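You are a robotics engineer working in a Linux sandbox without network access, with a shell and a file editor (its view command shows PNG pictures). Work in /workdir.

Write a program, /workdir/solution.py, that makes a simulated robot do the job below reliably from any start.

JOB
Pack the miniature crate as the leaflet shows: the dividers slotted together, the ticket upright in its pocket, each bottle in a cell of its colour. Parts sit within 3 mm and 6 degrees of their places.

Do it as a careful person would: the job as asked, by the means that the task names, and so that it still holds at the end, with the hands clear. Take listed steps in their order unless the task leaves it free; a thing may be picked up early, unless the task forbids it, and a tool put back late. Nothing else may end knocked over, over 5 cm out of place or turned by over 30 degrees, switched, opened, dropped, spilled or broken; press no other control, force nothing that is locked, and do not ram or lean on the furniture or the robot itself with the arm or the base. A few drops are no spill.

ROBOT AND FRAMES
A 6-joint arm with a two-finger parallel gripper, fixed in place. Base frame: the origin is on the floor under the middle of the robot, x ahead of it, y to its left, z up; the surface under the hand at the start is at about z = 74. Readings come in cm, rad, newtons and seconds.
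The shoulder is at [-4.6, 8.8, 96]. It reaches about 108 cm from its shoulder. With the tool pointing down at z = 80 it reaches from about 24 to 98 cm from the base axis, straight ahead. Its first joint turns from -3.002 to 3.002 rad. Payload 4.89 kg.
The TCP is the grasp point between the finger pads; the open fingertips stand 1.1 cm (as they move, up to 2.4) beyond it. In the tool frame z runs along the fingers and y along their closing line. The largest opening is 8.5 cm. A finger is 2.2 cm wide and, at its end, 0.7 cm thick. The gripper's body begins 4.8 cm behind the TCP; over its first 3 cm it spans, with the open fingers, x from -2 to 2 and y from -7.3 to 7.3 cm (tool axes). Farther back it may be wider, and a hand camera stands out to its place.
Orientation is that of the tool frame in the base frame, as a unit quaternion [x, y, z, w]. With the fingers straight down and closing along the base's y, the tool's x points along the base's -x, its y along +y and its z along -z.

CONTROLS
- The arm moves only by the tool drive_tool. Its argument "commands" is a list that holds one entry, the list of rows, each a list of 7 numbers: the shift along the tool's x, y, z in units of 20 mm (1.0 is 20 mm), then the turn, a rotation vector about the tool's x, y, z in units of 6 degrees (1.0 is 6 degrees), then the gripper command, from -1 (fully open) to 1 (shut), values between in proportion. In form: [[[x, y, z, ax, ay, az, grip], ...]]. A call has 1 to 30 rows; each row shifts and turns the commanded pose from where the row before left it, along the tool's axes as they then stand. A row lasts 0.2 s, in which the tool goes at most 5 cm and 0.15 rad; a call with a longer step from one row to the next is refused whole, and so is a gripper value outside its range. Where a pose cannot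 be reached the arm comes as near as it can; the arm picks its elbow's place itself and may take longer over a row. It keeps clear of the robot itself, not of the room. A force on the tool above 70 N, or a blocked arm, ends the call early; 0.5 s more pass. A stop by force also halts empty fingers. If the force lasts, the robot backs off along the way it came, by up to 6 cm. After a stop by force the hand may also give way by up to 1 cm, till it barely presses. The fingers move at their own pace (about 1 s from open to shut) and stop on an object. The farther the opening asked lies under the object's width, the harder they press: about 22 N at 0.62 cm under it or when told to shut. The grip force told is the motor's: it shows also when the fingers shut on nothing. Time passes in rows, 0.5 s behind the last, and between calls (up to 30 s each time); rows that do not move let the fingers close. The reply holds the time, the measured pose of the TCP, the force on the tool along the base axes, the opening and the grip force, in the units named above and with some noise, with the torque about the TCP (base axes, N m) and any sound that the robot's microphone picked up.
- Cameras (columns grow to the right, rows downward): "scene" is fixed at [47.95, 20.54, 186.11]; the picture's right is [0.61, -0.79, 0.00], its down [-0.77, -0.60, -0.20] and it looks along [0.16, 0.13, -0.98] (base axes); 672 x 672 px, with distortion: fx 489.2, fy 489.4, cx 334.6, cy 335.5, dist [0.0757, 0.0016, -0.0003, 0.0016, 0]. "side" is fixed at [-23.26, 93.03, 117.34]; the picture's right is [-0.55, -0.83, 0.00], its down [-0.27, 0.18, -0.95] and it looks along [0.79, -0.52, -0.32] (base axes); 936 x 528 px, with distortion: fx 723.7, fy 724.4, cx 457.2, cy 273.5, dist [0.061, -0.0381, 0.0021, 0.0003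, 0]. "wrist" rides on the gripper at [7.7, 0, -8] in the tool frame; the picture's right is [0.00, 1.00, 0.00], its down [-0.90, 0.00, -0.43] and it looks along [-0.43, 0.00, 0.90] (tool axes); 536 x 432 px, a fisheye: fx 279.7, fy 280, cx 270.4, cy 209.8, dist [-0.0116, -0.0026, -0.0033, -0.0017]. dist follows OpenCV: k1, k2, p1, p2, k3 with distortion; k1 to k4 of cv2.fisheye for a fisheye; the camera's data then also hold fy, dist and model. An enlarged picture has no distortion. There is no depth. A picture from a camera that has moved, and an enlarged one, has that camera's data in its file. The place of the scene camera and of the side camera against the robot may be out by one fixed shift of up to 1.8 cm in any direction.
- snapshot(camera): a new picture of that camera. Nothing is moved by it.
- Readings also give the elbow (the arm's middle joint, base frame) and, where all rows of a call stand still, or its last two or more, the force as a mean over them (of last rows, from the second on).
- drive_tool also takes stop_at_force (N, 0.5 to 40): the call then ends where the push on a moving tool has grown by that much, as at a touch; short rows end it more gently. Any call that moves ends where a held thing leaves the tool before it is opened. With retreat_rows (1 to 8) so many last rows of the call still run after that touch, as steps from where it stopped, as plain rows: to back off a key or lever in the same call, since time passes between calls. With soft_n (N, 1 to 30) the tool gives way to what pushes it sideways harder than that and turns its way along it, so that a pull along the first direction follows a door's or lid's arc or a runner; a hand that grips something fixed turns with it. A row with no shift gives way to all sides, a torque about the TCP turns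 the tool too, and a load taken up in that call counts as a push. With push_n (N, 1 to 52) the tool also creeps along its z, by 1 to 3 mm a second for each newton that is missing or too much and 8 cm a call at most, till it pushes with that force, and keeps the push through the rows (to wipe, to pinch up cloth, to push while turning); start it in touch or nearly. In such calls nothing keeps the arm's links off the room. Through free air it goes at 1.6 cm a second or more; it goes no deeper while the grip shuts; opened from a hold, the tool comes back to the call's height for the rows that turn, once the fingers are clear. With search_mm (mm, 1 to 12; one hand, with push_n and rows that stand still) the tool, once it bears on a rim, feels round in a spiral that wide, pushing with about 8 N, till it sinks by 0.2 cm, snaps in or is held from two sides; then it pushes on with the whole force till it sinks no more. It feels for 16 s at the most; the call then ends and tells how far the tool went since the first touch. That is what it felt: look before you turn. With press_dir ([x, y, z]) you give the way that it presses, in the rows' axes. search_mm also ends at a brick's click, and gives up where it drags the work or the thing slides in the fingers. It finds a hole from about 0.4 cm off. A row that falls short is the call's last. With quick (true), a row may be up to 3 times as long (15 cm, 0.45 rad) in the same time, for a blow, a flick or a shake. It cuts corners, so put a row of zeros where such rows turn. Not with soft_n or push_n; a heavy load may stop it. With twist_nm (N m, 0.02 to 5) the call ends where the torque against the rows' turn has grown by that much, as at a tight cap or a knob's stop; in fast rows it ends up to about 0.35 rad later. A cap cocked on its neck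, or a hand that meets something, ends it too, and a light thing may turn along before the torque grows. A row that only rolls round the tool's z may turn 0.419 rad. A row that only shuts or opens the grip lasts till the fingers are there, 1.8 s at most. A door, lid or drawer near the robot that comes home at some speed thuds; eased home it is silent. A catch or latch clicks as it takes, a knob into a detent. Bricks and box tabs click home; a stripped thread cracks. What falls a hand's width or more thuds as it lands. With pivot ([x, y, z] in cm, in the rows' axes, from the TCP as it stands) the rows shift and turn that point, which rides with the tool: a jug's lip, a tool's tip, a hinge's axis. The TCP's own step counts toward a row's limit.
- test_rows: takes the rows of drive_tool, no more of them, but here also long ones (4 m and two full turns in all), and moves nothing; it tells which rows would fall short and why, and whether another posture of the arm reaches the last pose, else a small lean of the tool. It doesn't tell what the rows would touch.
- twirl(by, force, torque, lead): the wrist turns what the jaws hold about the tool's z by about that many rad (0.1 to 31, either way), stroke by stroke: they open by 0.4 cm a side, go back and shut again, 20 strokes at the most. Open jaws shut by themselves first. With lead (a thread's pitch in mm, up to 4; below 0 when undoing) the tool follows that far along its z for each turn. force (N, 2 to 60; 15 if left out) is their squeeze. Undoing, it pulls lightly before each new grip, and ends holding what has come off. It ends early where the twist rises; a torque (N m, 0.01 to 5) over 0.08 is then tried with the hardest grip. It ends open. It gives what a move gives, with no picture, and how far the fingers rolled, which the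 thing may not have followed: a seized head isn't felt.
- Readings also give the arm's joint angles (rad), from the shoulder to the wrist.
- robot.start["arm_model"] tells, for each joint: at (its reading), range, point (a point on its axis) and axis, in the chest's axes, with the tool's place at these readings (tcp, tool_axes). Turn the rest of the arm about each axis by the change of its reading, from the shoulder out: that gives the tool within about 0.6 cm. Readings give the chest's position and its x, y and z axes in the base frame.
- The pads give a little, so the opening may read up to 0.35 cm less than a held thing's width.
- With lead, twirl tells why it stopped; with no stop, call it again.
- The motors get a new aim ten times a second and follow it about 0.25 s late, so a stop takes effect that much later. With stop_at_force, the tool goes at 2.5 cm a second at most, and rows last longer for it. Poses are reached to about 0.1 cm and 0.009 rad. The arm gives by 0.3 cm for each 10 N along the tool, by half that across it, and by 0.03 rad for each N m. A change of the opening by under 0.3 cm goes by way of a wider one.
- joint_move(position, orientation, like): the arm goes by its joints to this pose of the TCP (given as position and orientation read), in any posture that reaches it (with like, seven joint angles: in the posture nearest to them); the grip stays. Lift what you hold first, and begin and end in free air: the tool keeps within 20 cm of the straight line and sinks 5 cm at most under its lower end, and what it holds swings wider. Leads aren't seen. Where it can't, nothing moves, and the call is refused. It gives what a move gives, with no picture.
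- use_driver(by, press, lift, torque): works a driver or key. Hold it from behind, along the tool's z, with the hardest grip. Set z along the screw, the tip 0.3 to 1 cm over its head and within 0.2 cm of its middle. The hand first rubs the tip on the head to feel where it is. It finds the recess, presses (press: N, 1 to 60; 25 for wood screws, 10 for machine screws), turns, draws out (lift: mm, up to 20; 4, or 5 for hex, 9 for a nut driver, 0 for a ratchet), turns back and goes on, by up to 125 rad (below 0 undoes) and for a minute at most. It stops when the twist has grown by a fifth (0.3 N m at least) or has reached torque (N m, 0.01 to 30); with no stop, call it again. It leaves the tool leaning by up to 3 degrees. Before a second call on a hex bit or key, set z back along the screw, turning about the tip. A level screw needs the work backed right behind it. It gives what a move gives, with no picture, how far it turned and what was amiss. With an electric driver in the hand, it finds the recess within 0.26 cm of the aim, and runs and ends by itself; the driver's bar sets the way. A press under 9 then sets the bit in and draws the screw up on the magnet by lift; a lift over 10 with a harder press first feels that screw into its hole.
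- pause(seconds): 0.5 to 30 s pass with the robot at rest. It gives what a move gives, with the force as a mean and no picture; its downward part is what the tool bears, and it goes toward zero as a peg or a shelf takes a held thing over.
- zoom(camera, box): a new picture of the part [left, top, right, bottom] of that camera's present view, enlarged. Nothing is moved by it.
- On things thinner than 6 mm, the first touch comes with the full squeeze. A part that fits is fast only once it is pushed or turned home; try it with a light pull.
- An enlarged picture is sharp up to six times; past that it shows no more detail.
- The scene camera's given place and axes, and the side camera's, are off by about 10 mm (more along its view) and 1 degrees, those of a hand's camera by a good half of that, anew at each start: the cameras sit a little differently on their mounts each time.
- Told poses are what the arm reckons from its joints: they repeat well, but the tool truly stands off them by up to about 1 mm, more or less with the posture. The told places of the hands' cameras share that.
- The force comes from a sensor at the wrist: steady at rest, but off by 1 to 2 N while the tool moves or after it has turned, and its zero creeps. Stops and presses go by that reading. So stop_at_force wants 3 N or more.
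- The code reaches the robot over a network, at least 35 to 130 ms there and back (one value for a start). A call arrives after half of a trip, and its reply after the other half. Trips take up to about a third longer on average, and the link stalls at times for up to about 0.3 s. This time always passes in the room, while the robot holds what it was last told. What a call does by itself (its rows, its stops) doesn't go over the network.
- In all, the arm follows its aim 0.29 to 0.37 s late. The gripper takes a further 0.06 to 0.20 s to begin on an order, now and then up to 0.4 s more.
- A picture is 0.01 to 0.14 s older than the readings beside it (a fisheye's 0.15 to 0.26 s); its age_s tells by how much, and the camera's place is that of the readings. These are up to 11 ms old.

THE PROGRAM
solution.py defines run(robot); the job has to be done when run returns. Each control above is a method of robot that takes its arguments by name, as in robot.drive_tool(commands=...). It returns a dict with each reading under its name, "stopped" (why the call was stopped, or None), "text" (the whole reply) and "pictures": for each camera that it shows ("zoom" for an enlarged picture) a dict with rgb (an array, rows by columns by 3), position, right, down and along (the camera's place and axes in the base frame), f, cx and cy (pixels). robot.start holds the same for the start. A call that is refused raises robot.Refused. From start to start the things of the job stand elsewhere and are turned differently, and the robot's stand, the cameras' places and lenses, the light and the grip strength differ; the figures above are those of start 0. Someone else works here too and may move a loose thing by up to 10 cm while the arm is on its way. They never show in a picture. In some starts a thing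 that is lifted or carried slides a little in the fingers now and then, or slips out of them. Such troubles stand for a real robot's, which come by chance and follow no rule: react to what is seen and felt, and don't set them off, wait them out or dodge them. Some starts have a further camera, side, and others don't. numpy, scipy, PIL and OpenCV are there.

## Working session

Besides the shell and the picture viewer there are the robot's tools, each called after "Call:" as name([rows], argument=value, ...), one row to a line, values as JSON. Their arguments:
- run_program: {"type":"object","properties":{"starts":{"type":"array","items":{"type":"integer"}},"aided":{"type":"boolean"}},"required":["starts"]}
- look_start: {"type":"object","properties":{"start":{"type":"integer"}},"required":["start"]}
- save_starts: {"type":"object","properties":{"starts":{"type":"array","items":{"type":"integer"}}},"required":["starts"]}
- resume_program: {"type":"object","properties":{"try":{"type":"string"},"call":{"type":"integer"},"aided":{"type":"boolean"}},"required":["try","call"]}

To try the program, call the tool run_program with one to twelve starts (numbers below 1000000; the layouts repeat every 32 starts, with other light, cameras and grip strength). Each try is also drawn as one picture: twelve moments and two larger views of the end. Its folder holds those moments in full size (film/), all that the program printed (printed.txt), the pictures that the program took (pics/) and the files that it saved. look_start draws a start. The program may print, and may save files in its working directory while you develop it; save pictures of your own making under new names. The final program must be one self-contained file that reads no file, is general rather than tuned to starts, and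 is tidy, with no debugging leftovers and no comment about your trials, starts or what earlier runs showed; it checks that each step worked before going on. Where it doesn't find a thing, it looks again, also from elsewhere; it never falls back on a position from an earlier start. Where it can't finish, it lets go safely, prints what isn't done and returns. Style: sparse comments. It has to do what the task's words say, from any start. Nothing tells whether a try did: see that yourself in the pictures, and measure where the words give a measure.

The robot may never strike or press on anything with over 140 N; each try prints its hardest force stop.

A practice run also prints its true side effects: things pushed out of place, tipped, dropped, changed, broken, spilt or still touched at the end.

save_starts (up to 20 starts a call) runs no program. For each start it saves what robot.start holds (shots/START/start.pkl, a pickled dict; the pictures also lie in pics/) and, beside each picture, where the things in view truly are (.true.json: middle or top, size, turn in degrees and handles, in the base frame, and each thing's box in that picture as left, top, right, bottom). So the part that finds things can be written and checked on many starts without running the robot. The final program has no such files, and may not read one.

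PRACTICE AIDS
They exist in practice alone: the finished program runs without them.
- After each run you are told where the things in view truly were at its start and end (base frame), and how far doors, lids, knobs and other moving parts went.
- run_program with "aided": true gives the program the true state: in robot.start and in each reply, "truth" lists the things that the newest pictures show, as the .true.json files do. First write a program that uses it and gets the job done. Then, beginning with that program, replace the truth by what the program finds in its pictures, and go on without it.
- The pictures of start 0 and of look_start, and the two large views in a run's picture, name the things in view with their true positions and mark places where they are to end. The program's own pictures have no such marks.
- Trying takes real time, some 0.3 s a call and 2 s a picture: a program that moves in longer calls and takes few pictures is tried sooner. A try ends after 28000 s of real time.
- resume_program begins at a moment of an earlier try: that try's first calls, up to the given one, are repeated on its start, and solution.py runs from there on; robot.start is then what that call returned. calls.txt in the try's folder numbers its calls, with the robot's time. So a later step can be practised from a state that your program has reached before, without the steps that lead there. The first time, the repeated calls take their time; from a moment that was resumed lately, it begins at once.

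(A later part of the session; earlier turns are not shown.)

```bash
cd /workdir; md5sum solution.py v/final_1.py; ls; ls dev; cat dev/s_final.py; cat dev/m_final.py | head -80
```

```text
0ad483e000bfd59e089885c0f3bad1ca  solution.py
0ad483e000bfd59e089885c0f3bad1ca  v/final_1.py
dev
pics
runs
shots
solution.py
start0
v
build.py
col.py
e1.py
ed.py
ev.py
ev_rim.py
lib0.py
m_final.py
meas.py
meas2.py
mk.py
mkr.py
mkx.py
moved.py
offline.py
old
p1_base.py
p2_shapes.py
p3_vision.py
p4_bench.py
p5_job.py
p6_job.py
phantoms.py
s_final.py
slips.py
t1.py
t10.py
t11.py
t12.py
t13.py
t14.py
t15.py
t2.py
t3.py
t4.py
t5.py
t6.py
t7.py
t8.py
t9.py
t_163.py
t_glare.py
t_glare2.py
t_glare3.py
t_glare4.py
t_glare5.py
t_glare6.py
t_last.py
t_probe.py
t_reach.py
t_stray.py
t_stray2.py
tools.py
tr.py
x0.npy
x_common.py
x_drop.py
x_falls.py
x_inject.py
x_inner.py
x_move.py
x_pinch.py
x_probe.py
x_res.py
from tools import *
ims=[]
for d in sys.argv[2:]:
    d=glob.glob(f'/workdir/runs/{d}')[0]
    z=sorted(glob.glob(d+'/pics/*_zoom.png'),key=lambda f:int(os.path.basename(f).split('_')[0]))
    im=lambda f: cv2.imread(f)[...,::-1].copy()
    ims+=[label(im(z[5]),d[-7:]),label(im(z[-2]),d[-7:])]
sheet(ims,sys.argv[1],4,400)
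import numpy as np, sys
# long x2, short x3, ticket, then bottles in the order red, blue, white, red, ... (x y as told after each run)
D={
16:"39.3 57.6 42.2 60.5 37.8 61.9 43.7 56.2 40.8 59.1 35.9 54.2 48.0 57.4 39.4 54.6 33.5 60.4 36.4 57.5 45.2 54.6 39.4 60.4 39.3 66.5 36.5 63.3 45.2 60.4 42.2 57.4",
17:"35.6 61.2 38.5 64.0 34.2 65.5 40.0 59.7 37.1 62.6 32.2 57.7 44.4 61.0 32.7 66.9 38.5 55.2 32.7 61.1 35.7 58.2 30.0 63.9 35.7 69.8 41.5 58.1 41.4 64.1 38.4 61.1",
18:"39.2 57.7 42.1 60.7 37.8 62.1 43.6 56.4 40.7 59.2 35.9 54.3 47.9 58.0 36.4 63.7 45.0 60.7 42.2 57.8 42.2 63.6 42.0 52.0 39.2 66.5 39.1 55.0 33.4 60.7 36.3 57.8",
19:"53.4 57.7 56.3 60.6 52.0 62.0 57.7 56.2 54.8 59.1 49.9 54.2 56.3 57.8 50.6 63.5 59.3 60.6 62.2 57.7 56.3 63.5 47.6 60.6 53.4 66.3 59.1 54.7 53.4 60.6 50.4 57.6",
20:"39.2 57.6 42.1 60.6 37.7 62.0 43.6 56.2 40.6 59.0 35.8 54.1 36.4 57.4 41.9 63.5 42.1 51.7 47.9 57.6 45.1 54.6 39.2 60.4 39.2 66.3 39.2 54.5 33.4 60.3 42.0 57.6",
21:"53.4 50.7 56.3 53.6 52.0 55.0 57.7 49.2 54.8 52.1 49.9 47.2 56.3 50.8 53.4 47.9 59.3 53.5 62.0 50.6 50.6 56.5 47.6 53.6 53.5 59.4 59.2 47.7 53.3 53.6 50.5 50.7",
22:"46.3 50.5 49.2 53.4 44.8 54.9 50.6 49.1 47.8 52.0 42.9 47.1 43.4 50.6 43.4 56.3 49.1 44.8 46.2 59.3 46.2 47.7 46.3 53.4 49.2 50.6 52.0 47.6 40.5 53.5 54.8 50.5",
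23:"42.9 61.2 45.7 64.1 41.5 65.6 47.2 59.8 44.3 62.7 39.4 57.8 51.6 61.2 45.8 67.0 48.7 64.1 45.8 61.2 40.0 67.1 45.7 55.4 42.8 69.9 48.6 58.3 37.2 64.0 40.0 61.1",
24:"46.3 50.5 49.2 53.4 44.8 54.8 50.7 49.0 47.7 51.9 42.9 47.0 49.3 50.4 49.2 56.3 49.2 44.7 43.3 50.5 43.3 56.3 52.1 53.4 46.2 59.1 52.1 47.5 46.3 53.3 55.0 50.4",
25:"35.7 61.1 38.7 64.0 34.3 65.5 40.1 59.7 37.2 62.6 32.3 57.5 35.7 69.9 41.5 58.2 41.6 63.9 44.4 61.0 32.8 67.0 30.0 64.0 32.8 61.2 35.6 58.2 35.6 63.9 38.6 61.2"}
c=np.sqrt(.5); R=np.array([[c,c],[-c,c]])
for s,t in D.items():
    p=np.array(t.split(),float).reshape(-1,2); q=(p-p[:5].mean(0))@R
    want=np.array([(0,-2.05),(0,2.05),(-4.1,0),(4.1,0),(0,0),(0,-6.9)])
    e=np.linalg.norm(q[:6]-want,axis=1); g=[['.']*4 for _ in range(3)]; be=[]
    for i,(x,y) in enumerate(q[6:]):
        col,row=int(round(x/4.1+1.5)),int(round(1-y/4.1)); g[row][col]='RBW'[i%3]; be.append(np.hypot(x-(col-1.5)*4.1,y-(1-row)*4.1))
    print(s,'dividers %.1f mm, ticket %.1f mm, bottles %.1f mm'%(10*e[:5].max(),10*e[5],10*max(be)),' '.join(map(''.join,g)))
```

```bash
cd /workdir; ls tries 2>/dev/null | tail -20; ls -d */ ; wc -l dev/p*.py
```

```text
dev/
pics/
runs/
shots/
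start0/
v/
   340 dev/p1_base.py
   109 dev/p2_shapes.py
   496 dev/p3_vision.py
   277 dev/p4_bench.py
   529 dev/p5_job.py
   244 dev/p6_job.py
    19 dev/phantoms.py
  2014 total
```

```bash
cd /workdir; sed -n 1,620p solution.py
```

```text
"""Packs the miniature crate: dividers, ticket, then twelve bottles, as the leaflet shows.

Lengths are in cm, angles in rad. A tool pose is a position and a rotation matrix in the base frame.
"""
import contextlib
import copy
import itertools

import cv2
import numpy as np
from scipy.spatial.distance import cdist
from scipy.spatial.transform import Rotation

TABLE = 74.0
UP = np.array([0.0, 0.0, 1.0])
TOOL_DOWN = np.diag([-1.0, 1.0, -1.0])
FULL_OPEN = 8.5
HAND_HEIGHT, CARRY_HEIGHT = TABLE + 11.3, TABLE + 12.8
HAND_CAMERA = np.array([7.7, 0.0, -8.0])
BODY_RADIUS, WRIST_RADIUS = 44.0, 38.0


class Trouble(Exception):
    """A step that cannot be finished."""


class Mishap(Exception):
    """An attempt that went wrong and is worth making again."""


class Blocked(Mishap):
    """A place that the hand cannot get to."""


class Slipped(Mishap):
    """The held thing has left the fingers."""


def rot(vector):
    return cv2.Rodrigues(np.asarray(vector, float))[0]


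def turn_of(matrix):
    return Rotation.from_matrix(matrix).as_rotvec()


def wrap(angle, period=2 * np.pi):
    return (angle + period / 2) % period - period / 2


def unit(v):
    v = np.asarray(v, float)
    return v / (np.linalg.norm(v, axis=-1, keepdims=True) + 1e-12)


def heading(angle):
    return np.array([np.cos(angle), np.sin(angle), 0.0])


def bearing(v):
    return float(np.arctan2(v[1], v[0]))


def at_height(p, z):
    return np.array([p[0], p[1], z], float)


def flat_distance(a, b):
    return float(np.hypot(a[0] - b[0], a[1] - b[1]))


def tool(yaw, lean=0.0):
    """Fingers down, the hand camera looking towards yaw; a positive lean points the fingers that way too."""
    return rot(yaw * UP) @ TOOL_DOWN @ rot([0.0, -lean, 0.0])


class Pose:
    def __init__(self, p, R=None):
        self.p = np.array(p, float)
        self.R = np.eye(3) if R is None else np.array(R, float)

    def __call__(self, points):
        return np.asarray(points, float) @ self.R.T + self.p

    def __mul__(self, other):
        return Pose(self(other.p), self.R @ other.R)

    def inverse(self):
        return Pose(-self.p @ self.R, self.R.T)

    def shifted(self, by):
        return Pose(self.p + by, self.R)

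    def at(self, z):
        return Pose(at_height(self.p, z), self.R)

    def nudged(self, x):
        return self * Pose(x[:3], rot(x[3:6]))

    @property
    def yaw(self):
        return bearing(self.R[:, 0])


def standing(x, y, z, yaw):
    return Pose([x, y, z], rot(yaw * UP))


class Kinematics:
    """Closed-form joint angles of the arm, elbow up, to tell what is in reach."""

    def __init__(self, start):
        model = start["arm_model"]
        point, axis = np.array(model["point"]), np.array(model["axis"])
        chest = np.array(start["chest position"])
        self.foot = chest + point[0]
        normal = unit(axis[1])
        planar = lambda v: np.linalg.norm(v - (v @ normal) * normal)
        self.upper, self.fore = planar(point[3] - point[1]), planar(point[4] - point[3])
        wrist = point[5] + axis[5] * ((point[6] - point[5]) @ axis[5])
        self.side = (wrist - point[0]) @ normal
        self.knuckle = planar(wrist - point[4])
        self.hand = np.linalg.norm(np.array(model["tcp"]) - wrist)
        self.roll_limit = min(abs(np.array(model["range"][6])))

    def wrist(self, pose):
        """The first joint, the wrist's centre as seen from that joint, and the axes of the two joints before it."""
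        wrist = pose.p - self.hand * pose.R[:, 2] - self.foot
        swing = bearing(wrist) - np.arcsin(min(1.0, self.side / max(np.hypot(*wrist[:2]), 1e-6)))
        normal = heading(swing + np.pi / 2)
        return swing, wrist, normal, unit(np.cross(normal, pose.R[:, 2]))

    def wrist_clearance(self, pose, obstacles):
        _, wrist, normal, link = self.wrist(pose)
        corner = wrist + self.knuckle * link
        balls = self.foot + np.r_[np.linspace(wrist - 2 * link, corner, 4),
                                  np.linspace(corner + 2 * normal, corner - 15 * normal, 5)]
        return min(cdist(balls, obstacles).min(initial=np.inf), balls[:, 2].min() - TABLE) - 5.0

    def solve(self, pose):
        """Returns the first joint, the wrist roll and the reach to spare."""
        swing, wrist, normal, link = self.wrist(pose)
        inner = wrist + self.knuckle * link - self.side * normal
        roll = np.arctan2(-link @ pose.R[:, 1], link @ pose.R[:, 0])
        span = np.linalg.norm(inner)
        return swing, roll, min(self.upper + self.fore - span, span - 22.0)

    def reaches(self, *poses, spare=1.0):
        for pose in poses:
            _, roll, left = self.solve(pose)
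            if left < spare or abs(roll) > self.roll_limit - 0.08 or np.hypot(*self.wrist(pose)[1][:2]) < WRIST_RADIUS:
                return False
        return True

    def eased(self, pose):
        """The pose itself, or tilted outwards about the TCP just enough to come within reach."""
        axis = np.cross(unit(at_height(pose.p - self.foot, 0)), UP)
        for angle in np.arange(0, 0.9, 0.04):
            tilted = Pose(pose.p, rot(angle * axis) @ pose.R)
            if self.solve(tilted)[2] >= 1.2:
                return tilted
        return pose

    def split(self, pose):
        """An orientation as a tilt and a yaw, the yaw unwrapped as the wrist has to turn."""
        axis = np.cross(-UP, pose.R[:, 2])
        tilt = unit(axis) * np.arctan2(np.linalg.norm(axis), -pose.R[2, 2])
        yaw = bearing(-(rot(-tilt) @ pose.R)[:, 0])
        swing, roll, _ = self.solve(pose)
        return np.r_[tilt[:2], swing - roll + wrap(yaw - swing + roll)]


class Arm:
    """Absolute moves on top of drive_tool's relative rows."""

    def __init__(self, robot):
        self.robot = robot
        self.kin = Kinematics(robot.start)
        self.opening = FULL_OPEN
        self.least_width = None
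        self.note(robot.start)
        self.aim = self.pose

    def note(self, reply):
        self.pose = Pose(reply["position"], Rotation.from_quat(reply["orientation"]).as_matrix())
        self.width = reply["width"]
        self.wrench = np.r_[reply.get("mean force", reply["wrist_force"]), np.array(reply["wrist_torque"]) * 100]
        return reply["stopped"]

    def drive(self, rows, **options):
        grip = float(np.clip(1 - 2 * self.opening / FULL_OPEN, -1, 1))
        try:
            return self.note(self.robot.drive_tool(commands=[[[*map(float, row), grip] for row in rows]], **options))
        except self.robot.Refused as refusal:
            return f"the move was refused ({refusal})"

    def path(self, goals, step, last=None):
        """Poses along straight legs through the goals, easing in and out of each leg."""
        poses, last = [], last or self.aim
        for goal in goals:
            a, b = self.kin.split(last), self.kin.split(goal)
            length = max(np.linalg.norm(goal.p - last.p) / step, np.linalg.norm(b - a) / 0.135)
            ramp = [0.3, 0.7] if length > 2 and step > 0.6 else []
            body = length - 2 * sum(ramp)
            count = int(max(1, np.ceil(body)))
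            shares = np.array(ramp + [body / count + 1e-9] * count + ramp[::-1])
            for s in np.cumsum(shares) / shares.sum():
                c = a + s * (b - a)
                poses.append(Pose(last.p + s * (goal.p - last.p), rot([c[0], c[1], 0.0]) @ tool(c[2])))
            last = goal
        return poses

    def move(self, *goals, step=4.0, rest=0, touch=None, push=None, free=True):
        """Returns whether a touch of that many newtons ended the move; push is a force to keep up on the way."""
        poses = self.path(goals, step)
        poses += poses[-1:] * rest
        for part in np.array_split(np.arange(len(poses)), int(np.ceil(len(poses) / 30))):
            rows, begin = [], self.aim
            for i in part:
                delta = self.aim.inverse() * poses[i]
                rows.append(np.r_[delta.p / 2, turn_of(delta.R) / np.radians(6)].round(6))
                self.aim = poses[i]
            stopped = self.drive(rows, **({"stop_at_force": touch} if touch else {"push_n": push} if push else {}))
            miss = self.aim.inverse() * self.pose
            touched = bool(stopped) and "row's line" in stopped
            astray = np.linalg.norm(miss.p) > 1.5 or np.linalg.norm(turn_of(miss.R)) > 0.08
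            if touched:
                way = unit(self.aim.p - begin.p)
                self.aim = self.aim.shifted(way * (way @ (self.pose.p - self.aim.p)))
            elif stopped or astray or push:
                self.aim = self.pose
            if self.least_width and (self.width < self.least_width or "left the tool" in (stopped or "")):
                self.least_width = None
                raise Slipped("it slipped out of the fingers")
            if touched:
                return True
            if stopped or astray:
                raise Mishap(stopped or "the arm fell short")
        if free and not touch:
            self.trust_reading()
        return False

    def trust_reading(self):
        """In free air the reading tells where the commanded pose has drifted to."""
        miss = self.aim.inverse() * self.pose
        self.aim = self.aim.nudged(np.r_[0.7 * miss.p, 0.5 * turn_of(miss.R)])

    def fingers(self, opening):
        self.opening, self.least_width = opening, None
        self.drive([np.zeros(6)])
        return self.width


class View:
    """A picture with its camera."""

    def __init__(self, picture):
        self.rgb = picture["rgb"]
        axes = np.array([picture["right"], picture["down"], picture["along"]], float).T
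        self.told = Pose(picture["position"], Rotation.from_matrix(axes).as_matrix())
        self.pose = self.told
        self.f = np.array([picture["f"], picture.get("fy", picture["f"])], float)
        self.c = np.array([picture["cx"], picture["cy"]], float)
        self.dist = np.array(picture.get("dist", np.zeros(5)), float)
        self.fisheye = picture.get("model") == "fisheye"

    def corrected(self, error):
        view = copy.copy(self)
        view.pose = self.told.nudged(error)
        return view

    def project(self, points):
        q = (np.asarray(points, float) - self.pose.p) @ self.pose.R
        k = self.dist
        if self.fisheye:
            r = np.hypot(q[..., 0], q[..., 1]) + 1e-9
            t = np.arctan2(r, q[..., 2])
            t2 = t * t
            xy = q[..., :2] * (t * (1 + t2 * (k[0] + t2 * (k[1] + t2 * (k[2] + t2 * k[3])))) / r)[..., None]
        else:
            xy = q[..., :2] / np.maximum(q[..., 2:], 1e-3)
            if k.any():
                x, y = xy[..., 0], xy[..., 1]
                r2 = np.minimum(x * x + y * y, 1.5)
                gain = 1 + r2 * (k[0] + r2 * (k[1] + r2 * k[4]))
                xy = np.stack([x * gain + 2 * k[2] * x * y + k[3] * (r2 + 2 * x * x),
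                               y * gain + k[2] * (r2 + 2 * y * y) + 2 * k[3] * x * y], -1)
        return xy * self.f + self.c

    def rays(self, pixels):
        pixels = np.asarray(pixels, float).reshape(-1, 1, 2)
        K = np.array([[self.f[0], 0, self.c[0]], [0, self.f[1], self.c[1]], [0, 0, 1]])
        if self.fisheye:
            xy = cv2.fisheye.undistortPoints(pixels, K, self.dist[:4])
        else:
            xy = cv2.undistortPoints(pixels, K, self.dist)
        return unit(np.c_[xy.reshape(-1, 2), np.ones(len(pixels))] @ self.pose.R.T)

    def on_plane(self, pixels, z):
        rays = self.rays(pixels)
        return self.pose.p + rays * ((z - self.pose.p[2]) / rays[:, 2])[:, None]

    def sees(self, points, border=2):
        pixels = self.project(points)
        size = np.array(self.rgb.shape[1::-1])
        inside = ((pixels >= border) & (pixels <= size - 1 - border)).all(-1)
        if self.fisheye:
            inside &= np.linalg.norm(pixels - self.c, axis=-1) < 0.52 * size[0]
        return inside & ((np.asarray(points, float) - self.pose.p) @ self.pose.R[:, 2] > 0.5)


def sample(image, pixels):
    """Bilinear values of a float image at any array of pixels; NaN outside it."""
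    flat = np.asarray(pixels, np.float32).reshape(-1, 2)
    grid = np.resize(flat, (len(flat) // 1024 + 1, 1024, 2))
    values = cv2.remap(image, grid, None, cv2.INTER_LINEAR, borderValue=(np.nan,) * 4)
    return values.reshape(-1, *image.shape[2:])[:len(flat)].reshape(np.shape(pixels)[:-1] + image.shape[2:])


# Shapes. Convex pieces are given by their corners, obstacles by points on their skin.

def box(x, y, z):
    return np.array(list(itertools.product(x, y, z)), float)


def lathe(profile, sides=32):
    angle = np.arange(sides) * 2 * np.pi / sides
    return np.concatenate([np.c_[r * np.cos(angle), r * np.sin(angle), np.full(sides, z)] for z, r in profile])


def span(low, high, spacing=0.6):
    return np.linspace(low, high, int(np.ceil((high - low) / spacing)) + 1)


def fence(x, y, heights):
    return np.r_[box(span(-x, x), (-y, y), heights), box((-x, x), span(-y, y), heights)]


class Plate:
    """A divider or the ticket. Its origin is the middle of its top edge, with x along that edge.
    Its marks (slots or barcode) and the blank points beside them tell the top from the foot."""

    def __init__(self, name, length, height, thickness, tint, chamfer, marks, blank, depths):
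        self.name, self.length, self.height, self.thickness, self.tint = name, length, height, thickness, tint
        a, b = length / 2, thickness / 2
        self.corners = np.r_[box((-a, a), (-b, b), (0, 2 * chamfer - height)),
                             box((chamfer - a, a - chamfer), (-b, b), (-height,))]
        self.skin = box(span(-a, a), (-b, b), span(-height, 0, 0.75))
        self.narrow = min(length, height)
        self.middle, self.foot = np.array([0, 0, -height / 2]), np.array([0, 0, -height])
        edges = [(0, height / 2), (np.pi, height / 2)] + ([(np.pi / 2, a), (-np.pi / 2, a)] if length < height else [])
        self.edges = [Pose(self.middle, rot([0, turn, 0])) * Pose([0, 0, out]) for turn, out in edges]
        self.marks, self.blank = (box(np.r_[x, -np.array(x)], (0,), -span(*depths, 0.2)) for x in (marks, blank))

    def upper(self, depth):
        """The piece of it that lies within this depth of the top edge."""
        return [(np.maximum(self.corners, [-np.inf, -np.inf, -depth]), self.tint)]


LONG = Plate("long divider", 16.8, 6.0, 0.3, "wood", 0.3, (0, 4.1), (0.7, 3.4, 4.8), (0.7, 2.5))
SHORT = Plate("short divider", 12.7, 6.0, 0.3, "wood", 0.3, (2.05,), (1.35, 2.75), (3.5, 5.3))
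TICKET = Plate("ticket", 5.6, 6.6, 0.2, "ticket", 0.0, (0.3, 0.9, 1.5), (2.5,), (4.2, 5.2))
HALF_TURN = standing(0, 0, 0, np.pi)

# The crate's origin is on the table under its middle; its pocket is on the -y side.
CRATE_HALF = np.array([8.74, 6.69])
RIM, FLOOR, PITCH, WALL = 5.35, 0.4, 4.1, 0.7
GRID_TOP = FLOOR + LONG.height
CRATE = box((-CRATE_HALF[0], CRATE_HALF[0]), (-CRATE_HALF[1], CRATE_HALF[1]), (0, RIM))
POCKET_Y, POCKET_FLOOR, POCKET_TOP = -6.86, 1.4, 3.45
POCKET_LIP = box(span(-2.8, 2.8), (-7.15,), (POCKET_TOP,))
BRACKETS = box((-10.8, -9.8, 9.8, 10.8), (-6.6, -5.4, -4.2, 4.2, 5.4, 6.6), (0.7,))
CRATE_SKIN = np.r_[fence(*CRATE_HALF, (1.5, 3, 3.8, 4.6, RIM)), fence(*CRATE_HALF - WALL, (3.5, RIM)),
                   POCKET_LIP, BRACKETS]
CELLS = [np.array([(column - 1.5) * PITCH, (1 - row) * PITCH, FLOOR]) for row in range(3) for column in range(4)]

# The rack's slots run along its x; the first holds the ticket.
RACK_HALF, RACK_FLOOR, RACK_TOP = (5.0, 11.6), 0.6, 2.2
RACK = box(*[(-half, half) for half in RACK_HALF], (0, RACK_TOP))
RACK_SKIN = np.r_[box(*[span(-half, half) for half in RACK_HALF], (RACK_TOP,)), fence(*RACK_HALF, (0.8, 1.5))]

# A bottle's origin is the middle of its foot.
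BOTTLE_R, BOTTLE_H, CAP_R, CAP_FOOT = 1.75, 9.8, 0.97, 7.65
BODY = lathe([(0, 1.55), (0.25, BOTTLE_R), (6.0, BOTTLE_R), (7.3, 0.85)])
CAP = lathe([(CAP_FOOT, CAP_R), (BOTTLE_H, CAP_R)])
BOTTLE_SKIN = lathe([(z, BOTTLE_R) for z in span(0, 6, 1)] + [(6.7, 1.3)]
                    + [(z, CAP_R) for z in span(7.4, BOTTLE_H)], 16)
BOTTLE_HULL = lathe([(0, 2.0), (6.5, 2.0), (BOTTLE_H + 0.2, 1.2)], 12)
COLOURS = ("red", "blue", "white")

# The leaflet's origin is the middle of the discs in its view from above; it leans back towards +y.
LEAFLET_LEAN, DISC_PITCH, DISC_RISE = 0.52, 2.08, 4.8
LEAFLET_SKIN = box(span(-35, 8, 1.2), (0,), span(-DISC_RISE, 26, 1.2)) @ rot([-LEAFLET_LEAN, 0, 0]).T


def fingertip(opening):
    """How far the fingertips stand beyond the TCP."""
    return np.sqrt(32.66 - (opening / 2 - 0.6) ** 2) - 3.315


def hand_boxes(opening):
    """The half of the hand on the tool's +y side, as boxes: lowest and highest corner."""
    pad, tip = opening / 2, fingertip(opening)
    return np.array([[(-1.1, pad, tip - 0.8), (1.1, pad + 0.75, tip)],
                     [(-1.1, pad, tip - 3.9), (1.1, pad + 1.35, tip - 0.8)],
                     [(-1.9, pad, -4.8), (1.9, pad + 3.05, tip - 3.9)],
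                     [(-2.0, -1, -9.5), (2.0, 6.4 + opening / 9, -4.8)],
                     [(-4.0, -1, -21), (4.0, 4.2, -7.5)],
                     [(3.0, -1, -12.5), (10.4, 1.6, -7.0)],
                     [(-6.5, -1, -32), (6.5, 6.5, -21)]])


def hand_pieces(opening):
    return [box(*corners.T) * [1, side, 1] for corners in hand_boxes(opening) for side in (1, -1)]


def clearance(pose, opening, obstacles):
    """The hand's distance from the obstacles and the table, 3 at the most."""
    local = pose.inverse()(obstacles)
    local = local[(abs(local - [2, 0, -14]) < [12, 11, 20]).all(1)]
    local[:, 1] = abs(local[:, 1])
    boxes = hand_boxes(opening)
    gaps = np.maximum(boxes[:, None, 0] - local, local - boxes[:, None, 1]).max(2)
    upward = pose.R[2] * [1, -np.sign(pose.R[2, 1]), 1]
    lowest = pose.p[2] + (boxes * upward).min(1).sum(1).min()
    return min(gaps.min(initial=3.0), lowest - TABLE)


# Seeing

# Mixes of red, green and blue (each over the table's) that are high on one material and zero on the table.
TINTS = {"dark": (-1, 0, 1), "wood": (1, -1, 0), "ticket": (-1.2, 2.2, -1), "gold": (0, 1, -1),
         "red": (1, -1, 0), "blue": (-0.5, -0.5, 1), "white": (-1, -1, 2)}
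LEAST_STEP = {"dark": 0.15, "wood": 0.04, "ticket": 0.12, "gold": 0.1, "red": 0.1, "blue": 0.06, "white": 0.06}


def table_colour(view, centre, near, far):
    """The commonest bright colour of the table top in a ring round a point."""
    grid = np.mgrid[-far:far:1.0, -far:far:1.0, 0:1].reshape(3, -1).T
    points = at_height(centre, TABLE) + grid[(np.hypot(*grid.T[:2]) >= near) & (np.hypot(*grid.T[:2]) <= far)]
    smooth = cv2.GaussianBlur(view.rgb.astype(np.float32), (0, 0), 1.5)
    colours = sample(smooth, view.project(points[view.sees(points)])) + 1
    if len(colours) < 50:
        return None
    colours = colours[colours[:, 1] >= 0.5 * np.percentile(colours[:, 1], 80)]
    hue = np.log(colours[:, [0, 2]] / colours[:, 1:2])
    trials = hue[::len(hue) // 300 + 1]
    alike = np.linalg.norm(hue[None] - trials[:, None], axis=2) < 0.02
    return np.median(colours[alike[alike.sum(1).argmax()]], axis=0)


def with_glare(gold, level):
    """Adds the tops of caps that mirror a lamp: bright round patches, the less bright of them only beside gold."""
    beside = cv2.dilate(gold, np.ones((7, 7)))
    for least, share in ((0.9, 0.3), (0.95, 0.0)):
        bright = cv2.morphologyEx(np.uint8(level > least), cv2.MORPH_OPEN, np.ones((3, 3)))
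        for rim in cv2.findContours(bright, cv2.RETR_EXTERNAL, cv2.CHAIN_APPROX_NONE)[0]:
            is_round = cv2.contourArea(rim) > 2.05 * cv2.minEnclosingCircle(rim)[1] ** 2
            if is_round and beside[rim[:, 0, 1], rim[:, 0, 0]].mean() >= share:
                cv2.drawContours(gold, [rim], 0, 1, -1)
    return gold


class Picture(View):
    """A view whose colours are measured against the table's."""

    def __init__(self, picture, table, error):
        super().__init__(picture)
        self.pose = self.told.nudged(error)
        self.colour = cv2.GaussianBlur(self.rgb.astype(np.float32), (0, 0), 0.9) / np.float32(table)
        self.cache = {}
        self.hand = []

    def tint(self, name):
        if name not in self.cache:
            mix = self.colour @ np.float32(TINTS[name])
            # The crate is told from its shadow by its hue, and from pale metal by its darkness.
            self.cache[name] = 3.5 * np.clip(mix, -0.05, 0.1) - self.colour.mean(2) if name == "dark" else mix
        return self.cache[name]

    def mask(self, name):
        if "masks" not in self.cache:
            r, g, b = np.log(self.colour + 0.025).transpose(2, 0, 1)
            warm, cool, lit = r - g, b - g, self.colour.max(2) > 0.18
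            level = self.rgb / max(215.0, np.sort(self.rgb[..., 0], axis=None)[-40])
            gold = (lit & (cool < -0.45) & (warm < 0.05 - 0.36 * cool) & (warm > -0.12)
                    | (level[..., 0] > 0.97) & (level[..., 1] > 0.88) & (cool < 0.02)
                    | (g > 0.4) & (cool < -0.07) & (warm < 0.07))
            masks = {"dark": (g < -0.45) & (abs(warm + 0.05) < 0.15) & (cool > 0.08) & (cool < 0.42),
                     "red": lit & (warm > 0.55) & (cool > -0.45),
                     "blue": lit & (cool > 0.45) & (warm < 0.1),
                     "white": (g > -0.45) & (cool > 0.045) & (cool < 0.3) & (abs(warm + 0.03) < 0.1),
                     "gold": with_glare(np.uint8(gold), level[..., :2].min(2)),
                     "ticket": lit & (cool < -0.35) & (warm < -0.22 * cool),
                     "wood": lit & (warm > 0.08) & (warm < 0.55) & (cool < -0.03) & (cool > -2.2 * warm),
                     "table": (g > -1.2) & (abs(warm) < 0.06) & (abs(cool) < 0.06)}
            self.cache["masks"] = {key: value.astype(np.float32) for key, value in masks.items()}
        return self.cache["masks"][name]

    def share(self, name, points):
        """How much of the given points shows that material."""
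        values = sample(self.mask(name), self.project(points))
        return np.nan_to_num(values).mean(-1)

    def from_above(self, image, centre, z, half, cell):
        """An image as a map of the plane at height z; the first index is x."""
        steps = np.arange(-half, half + 1e-6, cell)
        grid = np.stack(np.meshgrid(centre[0] + steps, centre[1] + steps, [z], indexing="ij"), -1)[:, :, 0]
        return np.float32(np.nan_to_num(sample(image, self.project(grid))) * self.sees(grid)), grid


def hull_order(view, points):
    rays = unit(points - view.pose.p)
    axis = unit(rays.mean(0))
    across = unit(np.cross(axis, view.pose.R[:, 0]))
    flat = np.c_[rays @ across, rays @ np.cross(axis, across)] / np.maximum(rays @ axis, 0.05)[:, None]
    return cv2.convexHull(np.float32(flat * 1000), returnPoints=False)[:, 0]


def outline(view, corners, spacing):
    """Points on a convex piece's silhouette, and the outward directions there."""
    ring = corners[hull_order(view, corners)]
    points, outward = [], []
    for a, b in zip(ring, np.roll(ring, -1, axis=0)):
        normal = unit(np.cross(b - a, a - view.pose.p))
        normal *= np.sign(normal @ (a - corners.mean(0)))
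        count = int(np.linalg.norm(b - a) / spacing) + (3 if len(corners) < 20 else 1)
        points.append(a + np.outer((np.arange(count) + 1) / (count + 1), b - a))
        outward.append(np.tile(normal, (count, 1)))
    return np.concatenate(points), np.concatenate(outward)


def covered(view, points, corners, margin=0.0):
    """Which points lie, for this camera, within a convex piece's silhouette."""
    ring = corners[hull_order(view, corners)] - view.pose.p
    normals = unit(np.cross(ring, np.roll(ring, -1, axis=0)))
    normals *= np.sign(normals @ ring.mean(0))[:, None]
    return ((points - view.pose.p) @ normals.T > -margin * np.linalg.norm(points - view.pose.p, axis=-1)[..., None]
            / np.linalg.norm(ring.mean(0))).all(-1)


def in_view(view, pieces):
    return [piece for piece in pieces if view.sees(piece, -100).any()]


def hidden(view, points, cover=()):
    """Which points the hand or the given pieces hide."""
    pieces = view.hand + in_view(view, cover)
    return np.any([np.zeros(len(points), bool)] + [covered(view, points, piece, 0.12) for piece in pieces], 0)


def in_sight(cover=()):
    """Makes a fit leave out what the hand or the given pieces hide."""
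    return lambda view, pose, points, tint: ~hidden(view, points, cover)


def edge_planes(view, points, outward, tint, reach):
    """Seeks the material's edge across each outline point. Returns which were found, and for those
    the normals (camera axes) of the planes through the camera and the edge."""
    steps = np.linspace(-1, 1, 2 * int(np.clip(reach / 0.012, 12, 60)) + 1) * (reach + 0.06)
    line = points[:, None] + steps[None, :, None] * outward[:, None]
    profile = sample(view.tint(tint), view.project(line))
    profile[~view.sees(line)] = np.nan
    gap = max(1, int(round(0.05 / (steps[1] - steps[0]))))
    drop = np.nan_to_num(profile[:, :-2 * gap] - profile[:, 2 * gap:])
    if tint != "dark":
        drop *= profile[:, 2 * gap:] < 0.75 * profile[:, :-2 * gap]
    best = np.clip((drop * np.exp(-0.3 * (steps[gap:-gap] / reach) ** 2)).argmax(1), 1, drop.shape[1] - 2)
    before, peak, after = (drop[np.arange(len(drop)), best + k] for k in (-1, 0, 1))
    shift = np.clip(0.5 * (before - after) / np.minimum(before - 2 * peak + after, -1e-6), -1, 1)
    edge = points + outward * (steps[best + gap] + shift * (steps[1] - steps[0]))[:, None]
    ray = unit(edge - view.pose.p)
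    normal = unit(outward - ray * (outward * ray).sum(1)[:, None])
    found = peak > LEAST_STEP[tint] * 0.6
    return found, normal[found] @ view.pose.R


def settle(residuals, x, sigma, scale):
    """Robust Gauss-Newton; sigma is the prior spread of x about zero, and zero holds a value fixed."""
    free = np.flatnonzero(sigma)
    x = x.copy()
    for _ in range(6):
        r = residuals(x)
        J = np.stack([(residuals(x + 1e-4 * np.eye(len(x))[i]) - r) / 1e-4 for i in free], 1)
        weight = 1 / (1 + (r / scale) ** 2) ** 2 / 0.05 ** 2
        prior = 1 / sigma[free] ** 2
        x[free] -= np.linalg.solve(J.T @ (J * weight[:, None]) + np.diag(prior), J.T @ (weight * r) + prior * x[free])
    return x


class Fit:
    """Moves a model until its outline lies on the edges in the views. With camera_sigma, the
    views' common mounting error is found as well."""

    def __init__(self, views, pieces, pose, sigma, reaches, keep=None, camera_sigma=np.zeros(6), error=None):
        x = np.r_[np.zeros(6), np.zeros(6) if error is None else error]
        sigma = np.r_[sigma, camera_sigma].astype(float)
        eye = (lambda view, x: view.pose) if error is None else (lambda view, x: view.told.nudged(x[6:]))
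        self.support, self.marks = 0.0, []
        for reach in reaches:
            marks, tried, now = [], 0, pose.nudged(x[:6])
            for view in views:
                view = copy.copy(view)
                view.pose = eye(view, x)
                for corners, tint in pieces:
                    points, outward = outline(view, now(corners), 0.35)
                    use = view.sees(points, 4) & (keep(view, now, points, tint) if keep else True)
                    if use.any():
                        found, normals = edge_planes(view, points[use], outward[use], tint, reach)
                        marks.append((view, now.inverse()(points[use][found]), normals))
                        tried += use.sum()
            if sum(len(mark[1]) for mark in marks) < 6:
                self.support = 0.0
                break

            def residuals(x):
                model = pose.nudged(x[:6])
                return np.concatenate([((eye(view, x).inverse() * model)(points) * normals).sum(1)
                                       for view, points, normals in marks])
```

```bash
cd /workdir/dev; ls ../runs | tail -8; python3 s_final.py endC 049_start27 049_start28 049_start29 049_start30 049_start31 049_start26; ls ../runs/049_start26
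```

```text
048_start24
048_start25
049_start26
049_start27
049_start28
049_start29
049_start30
049_start31
calls.txt
film
film.png
pics
printed.txt
solution.py
```

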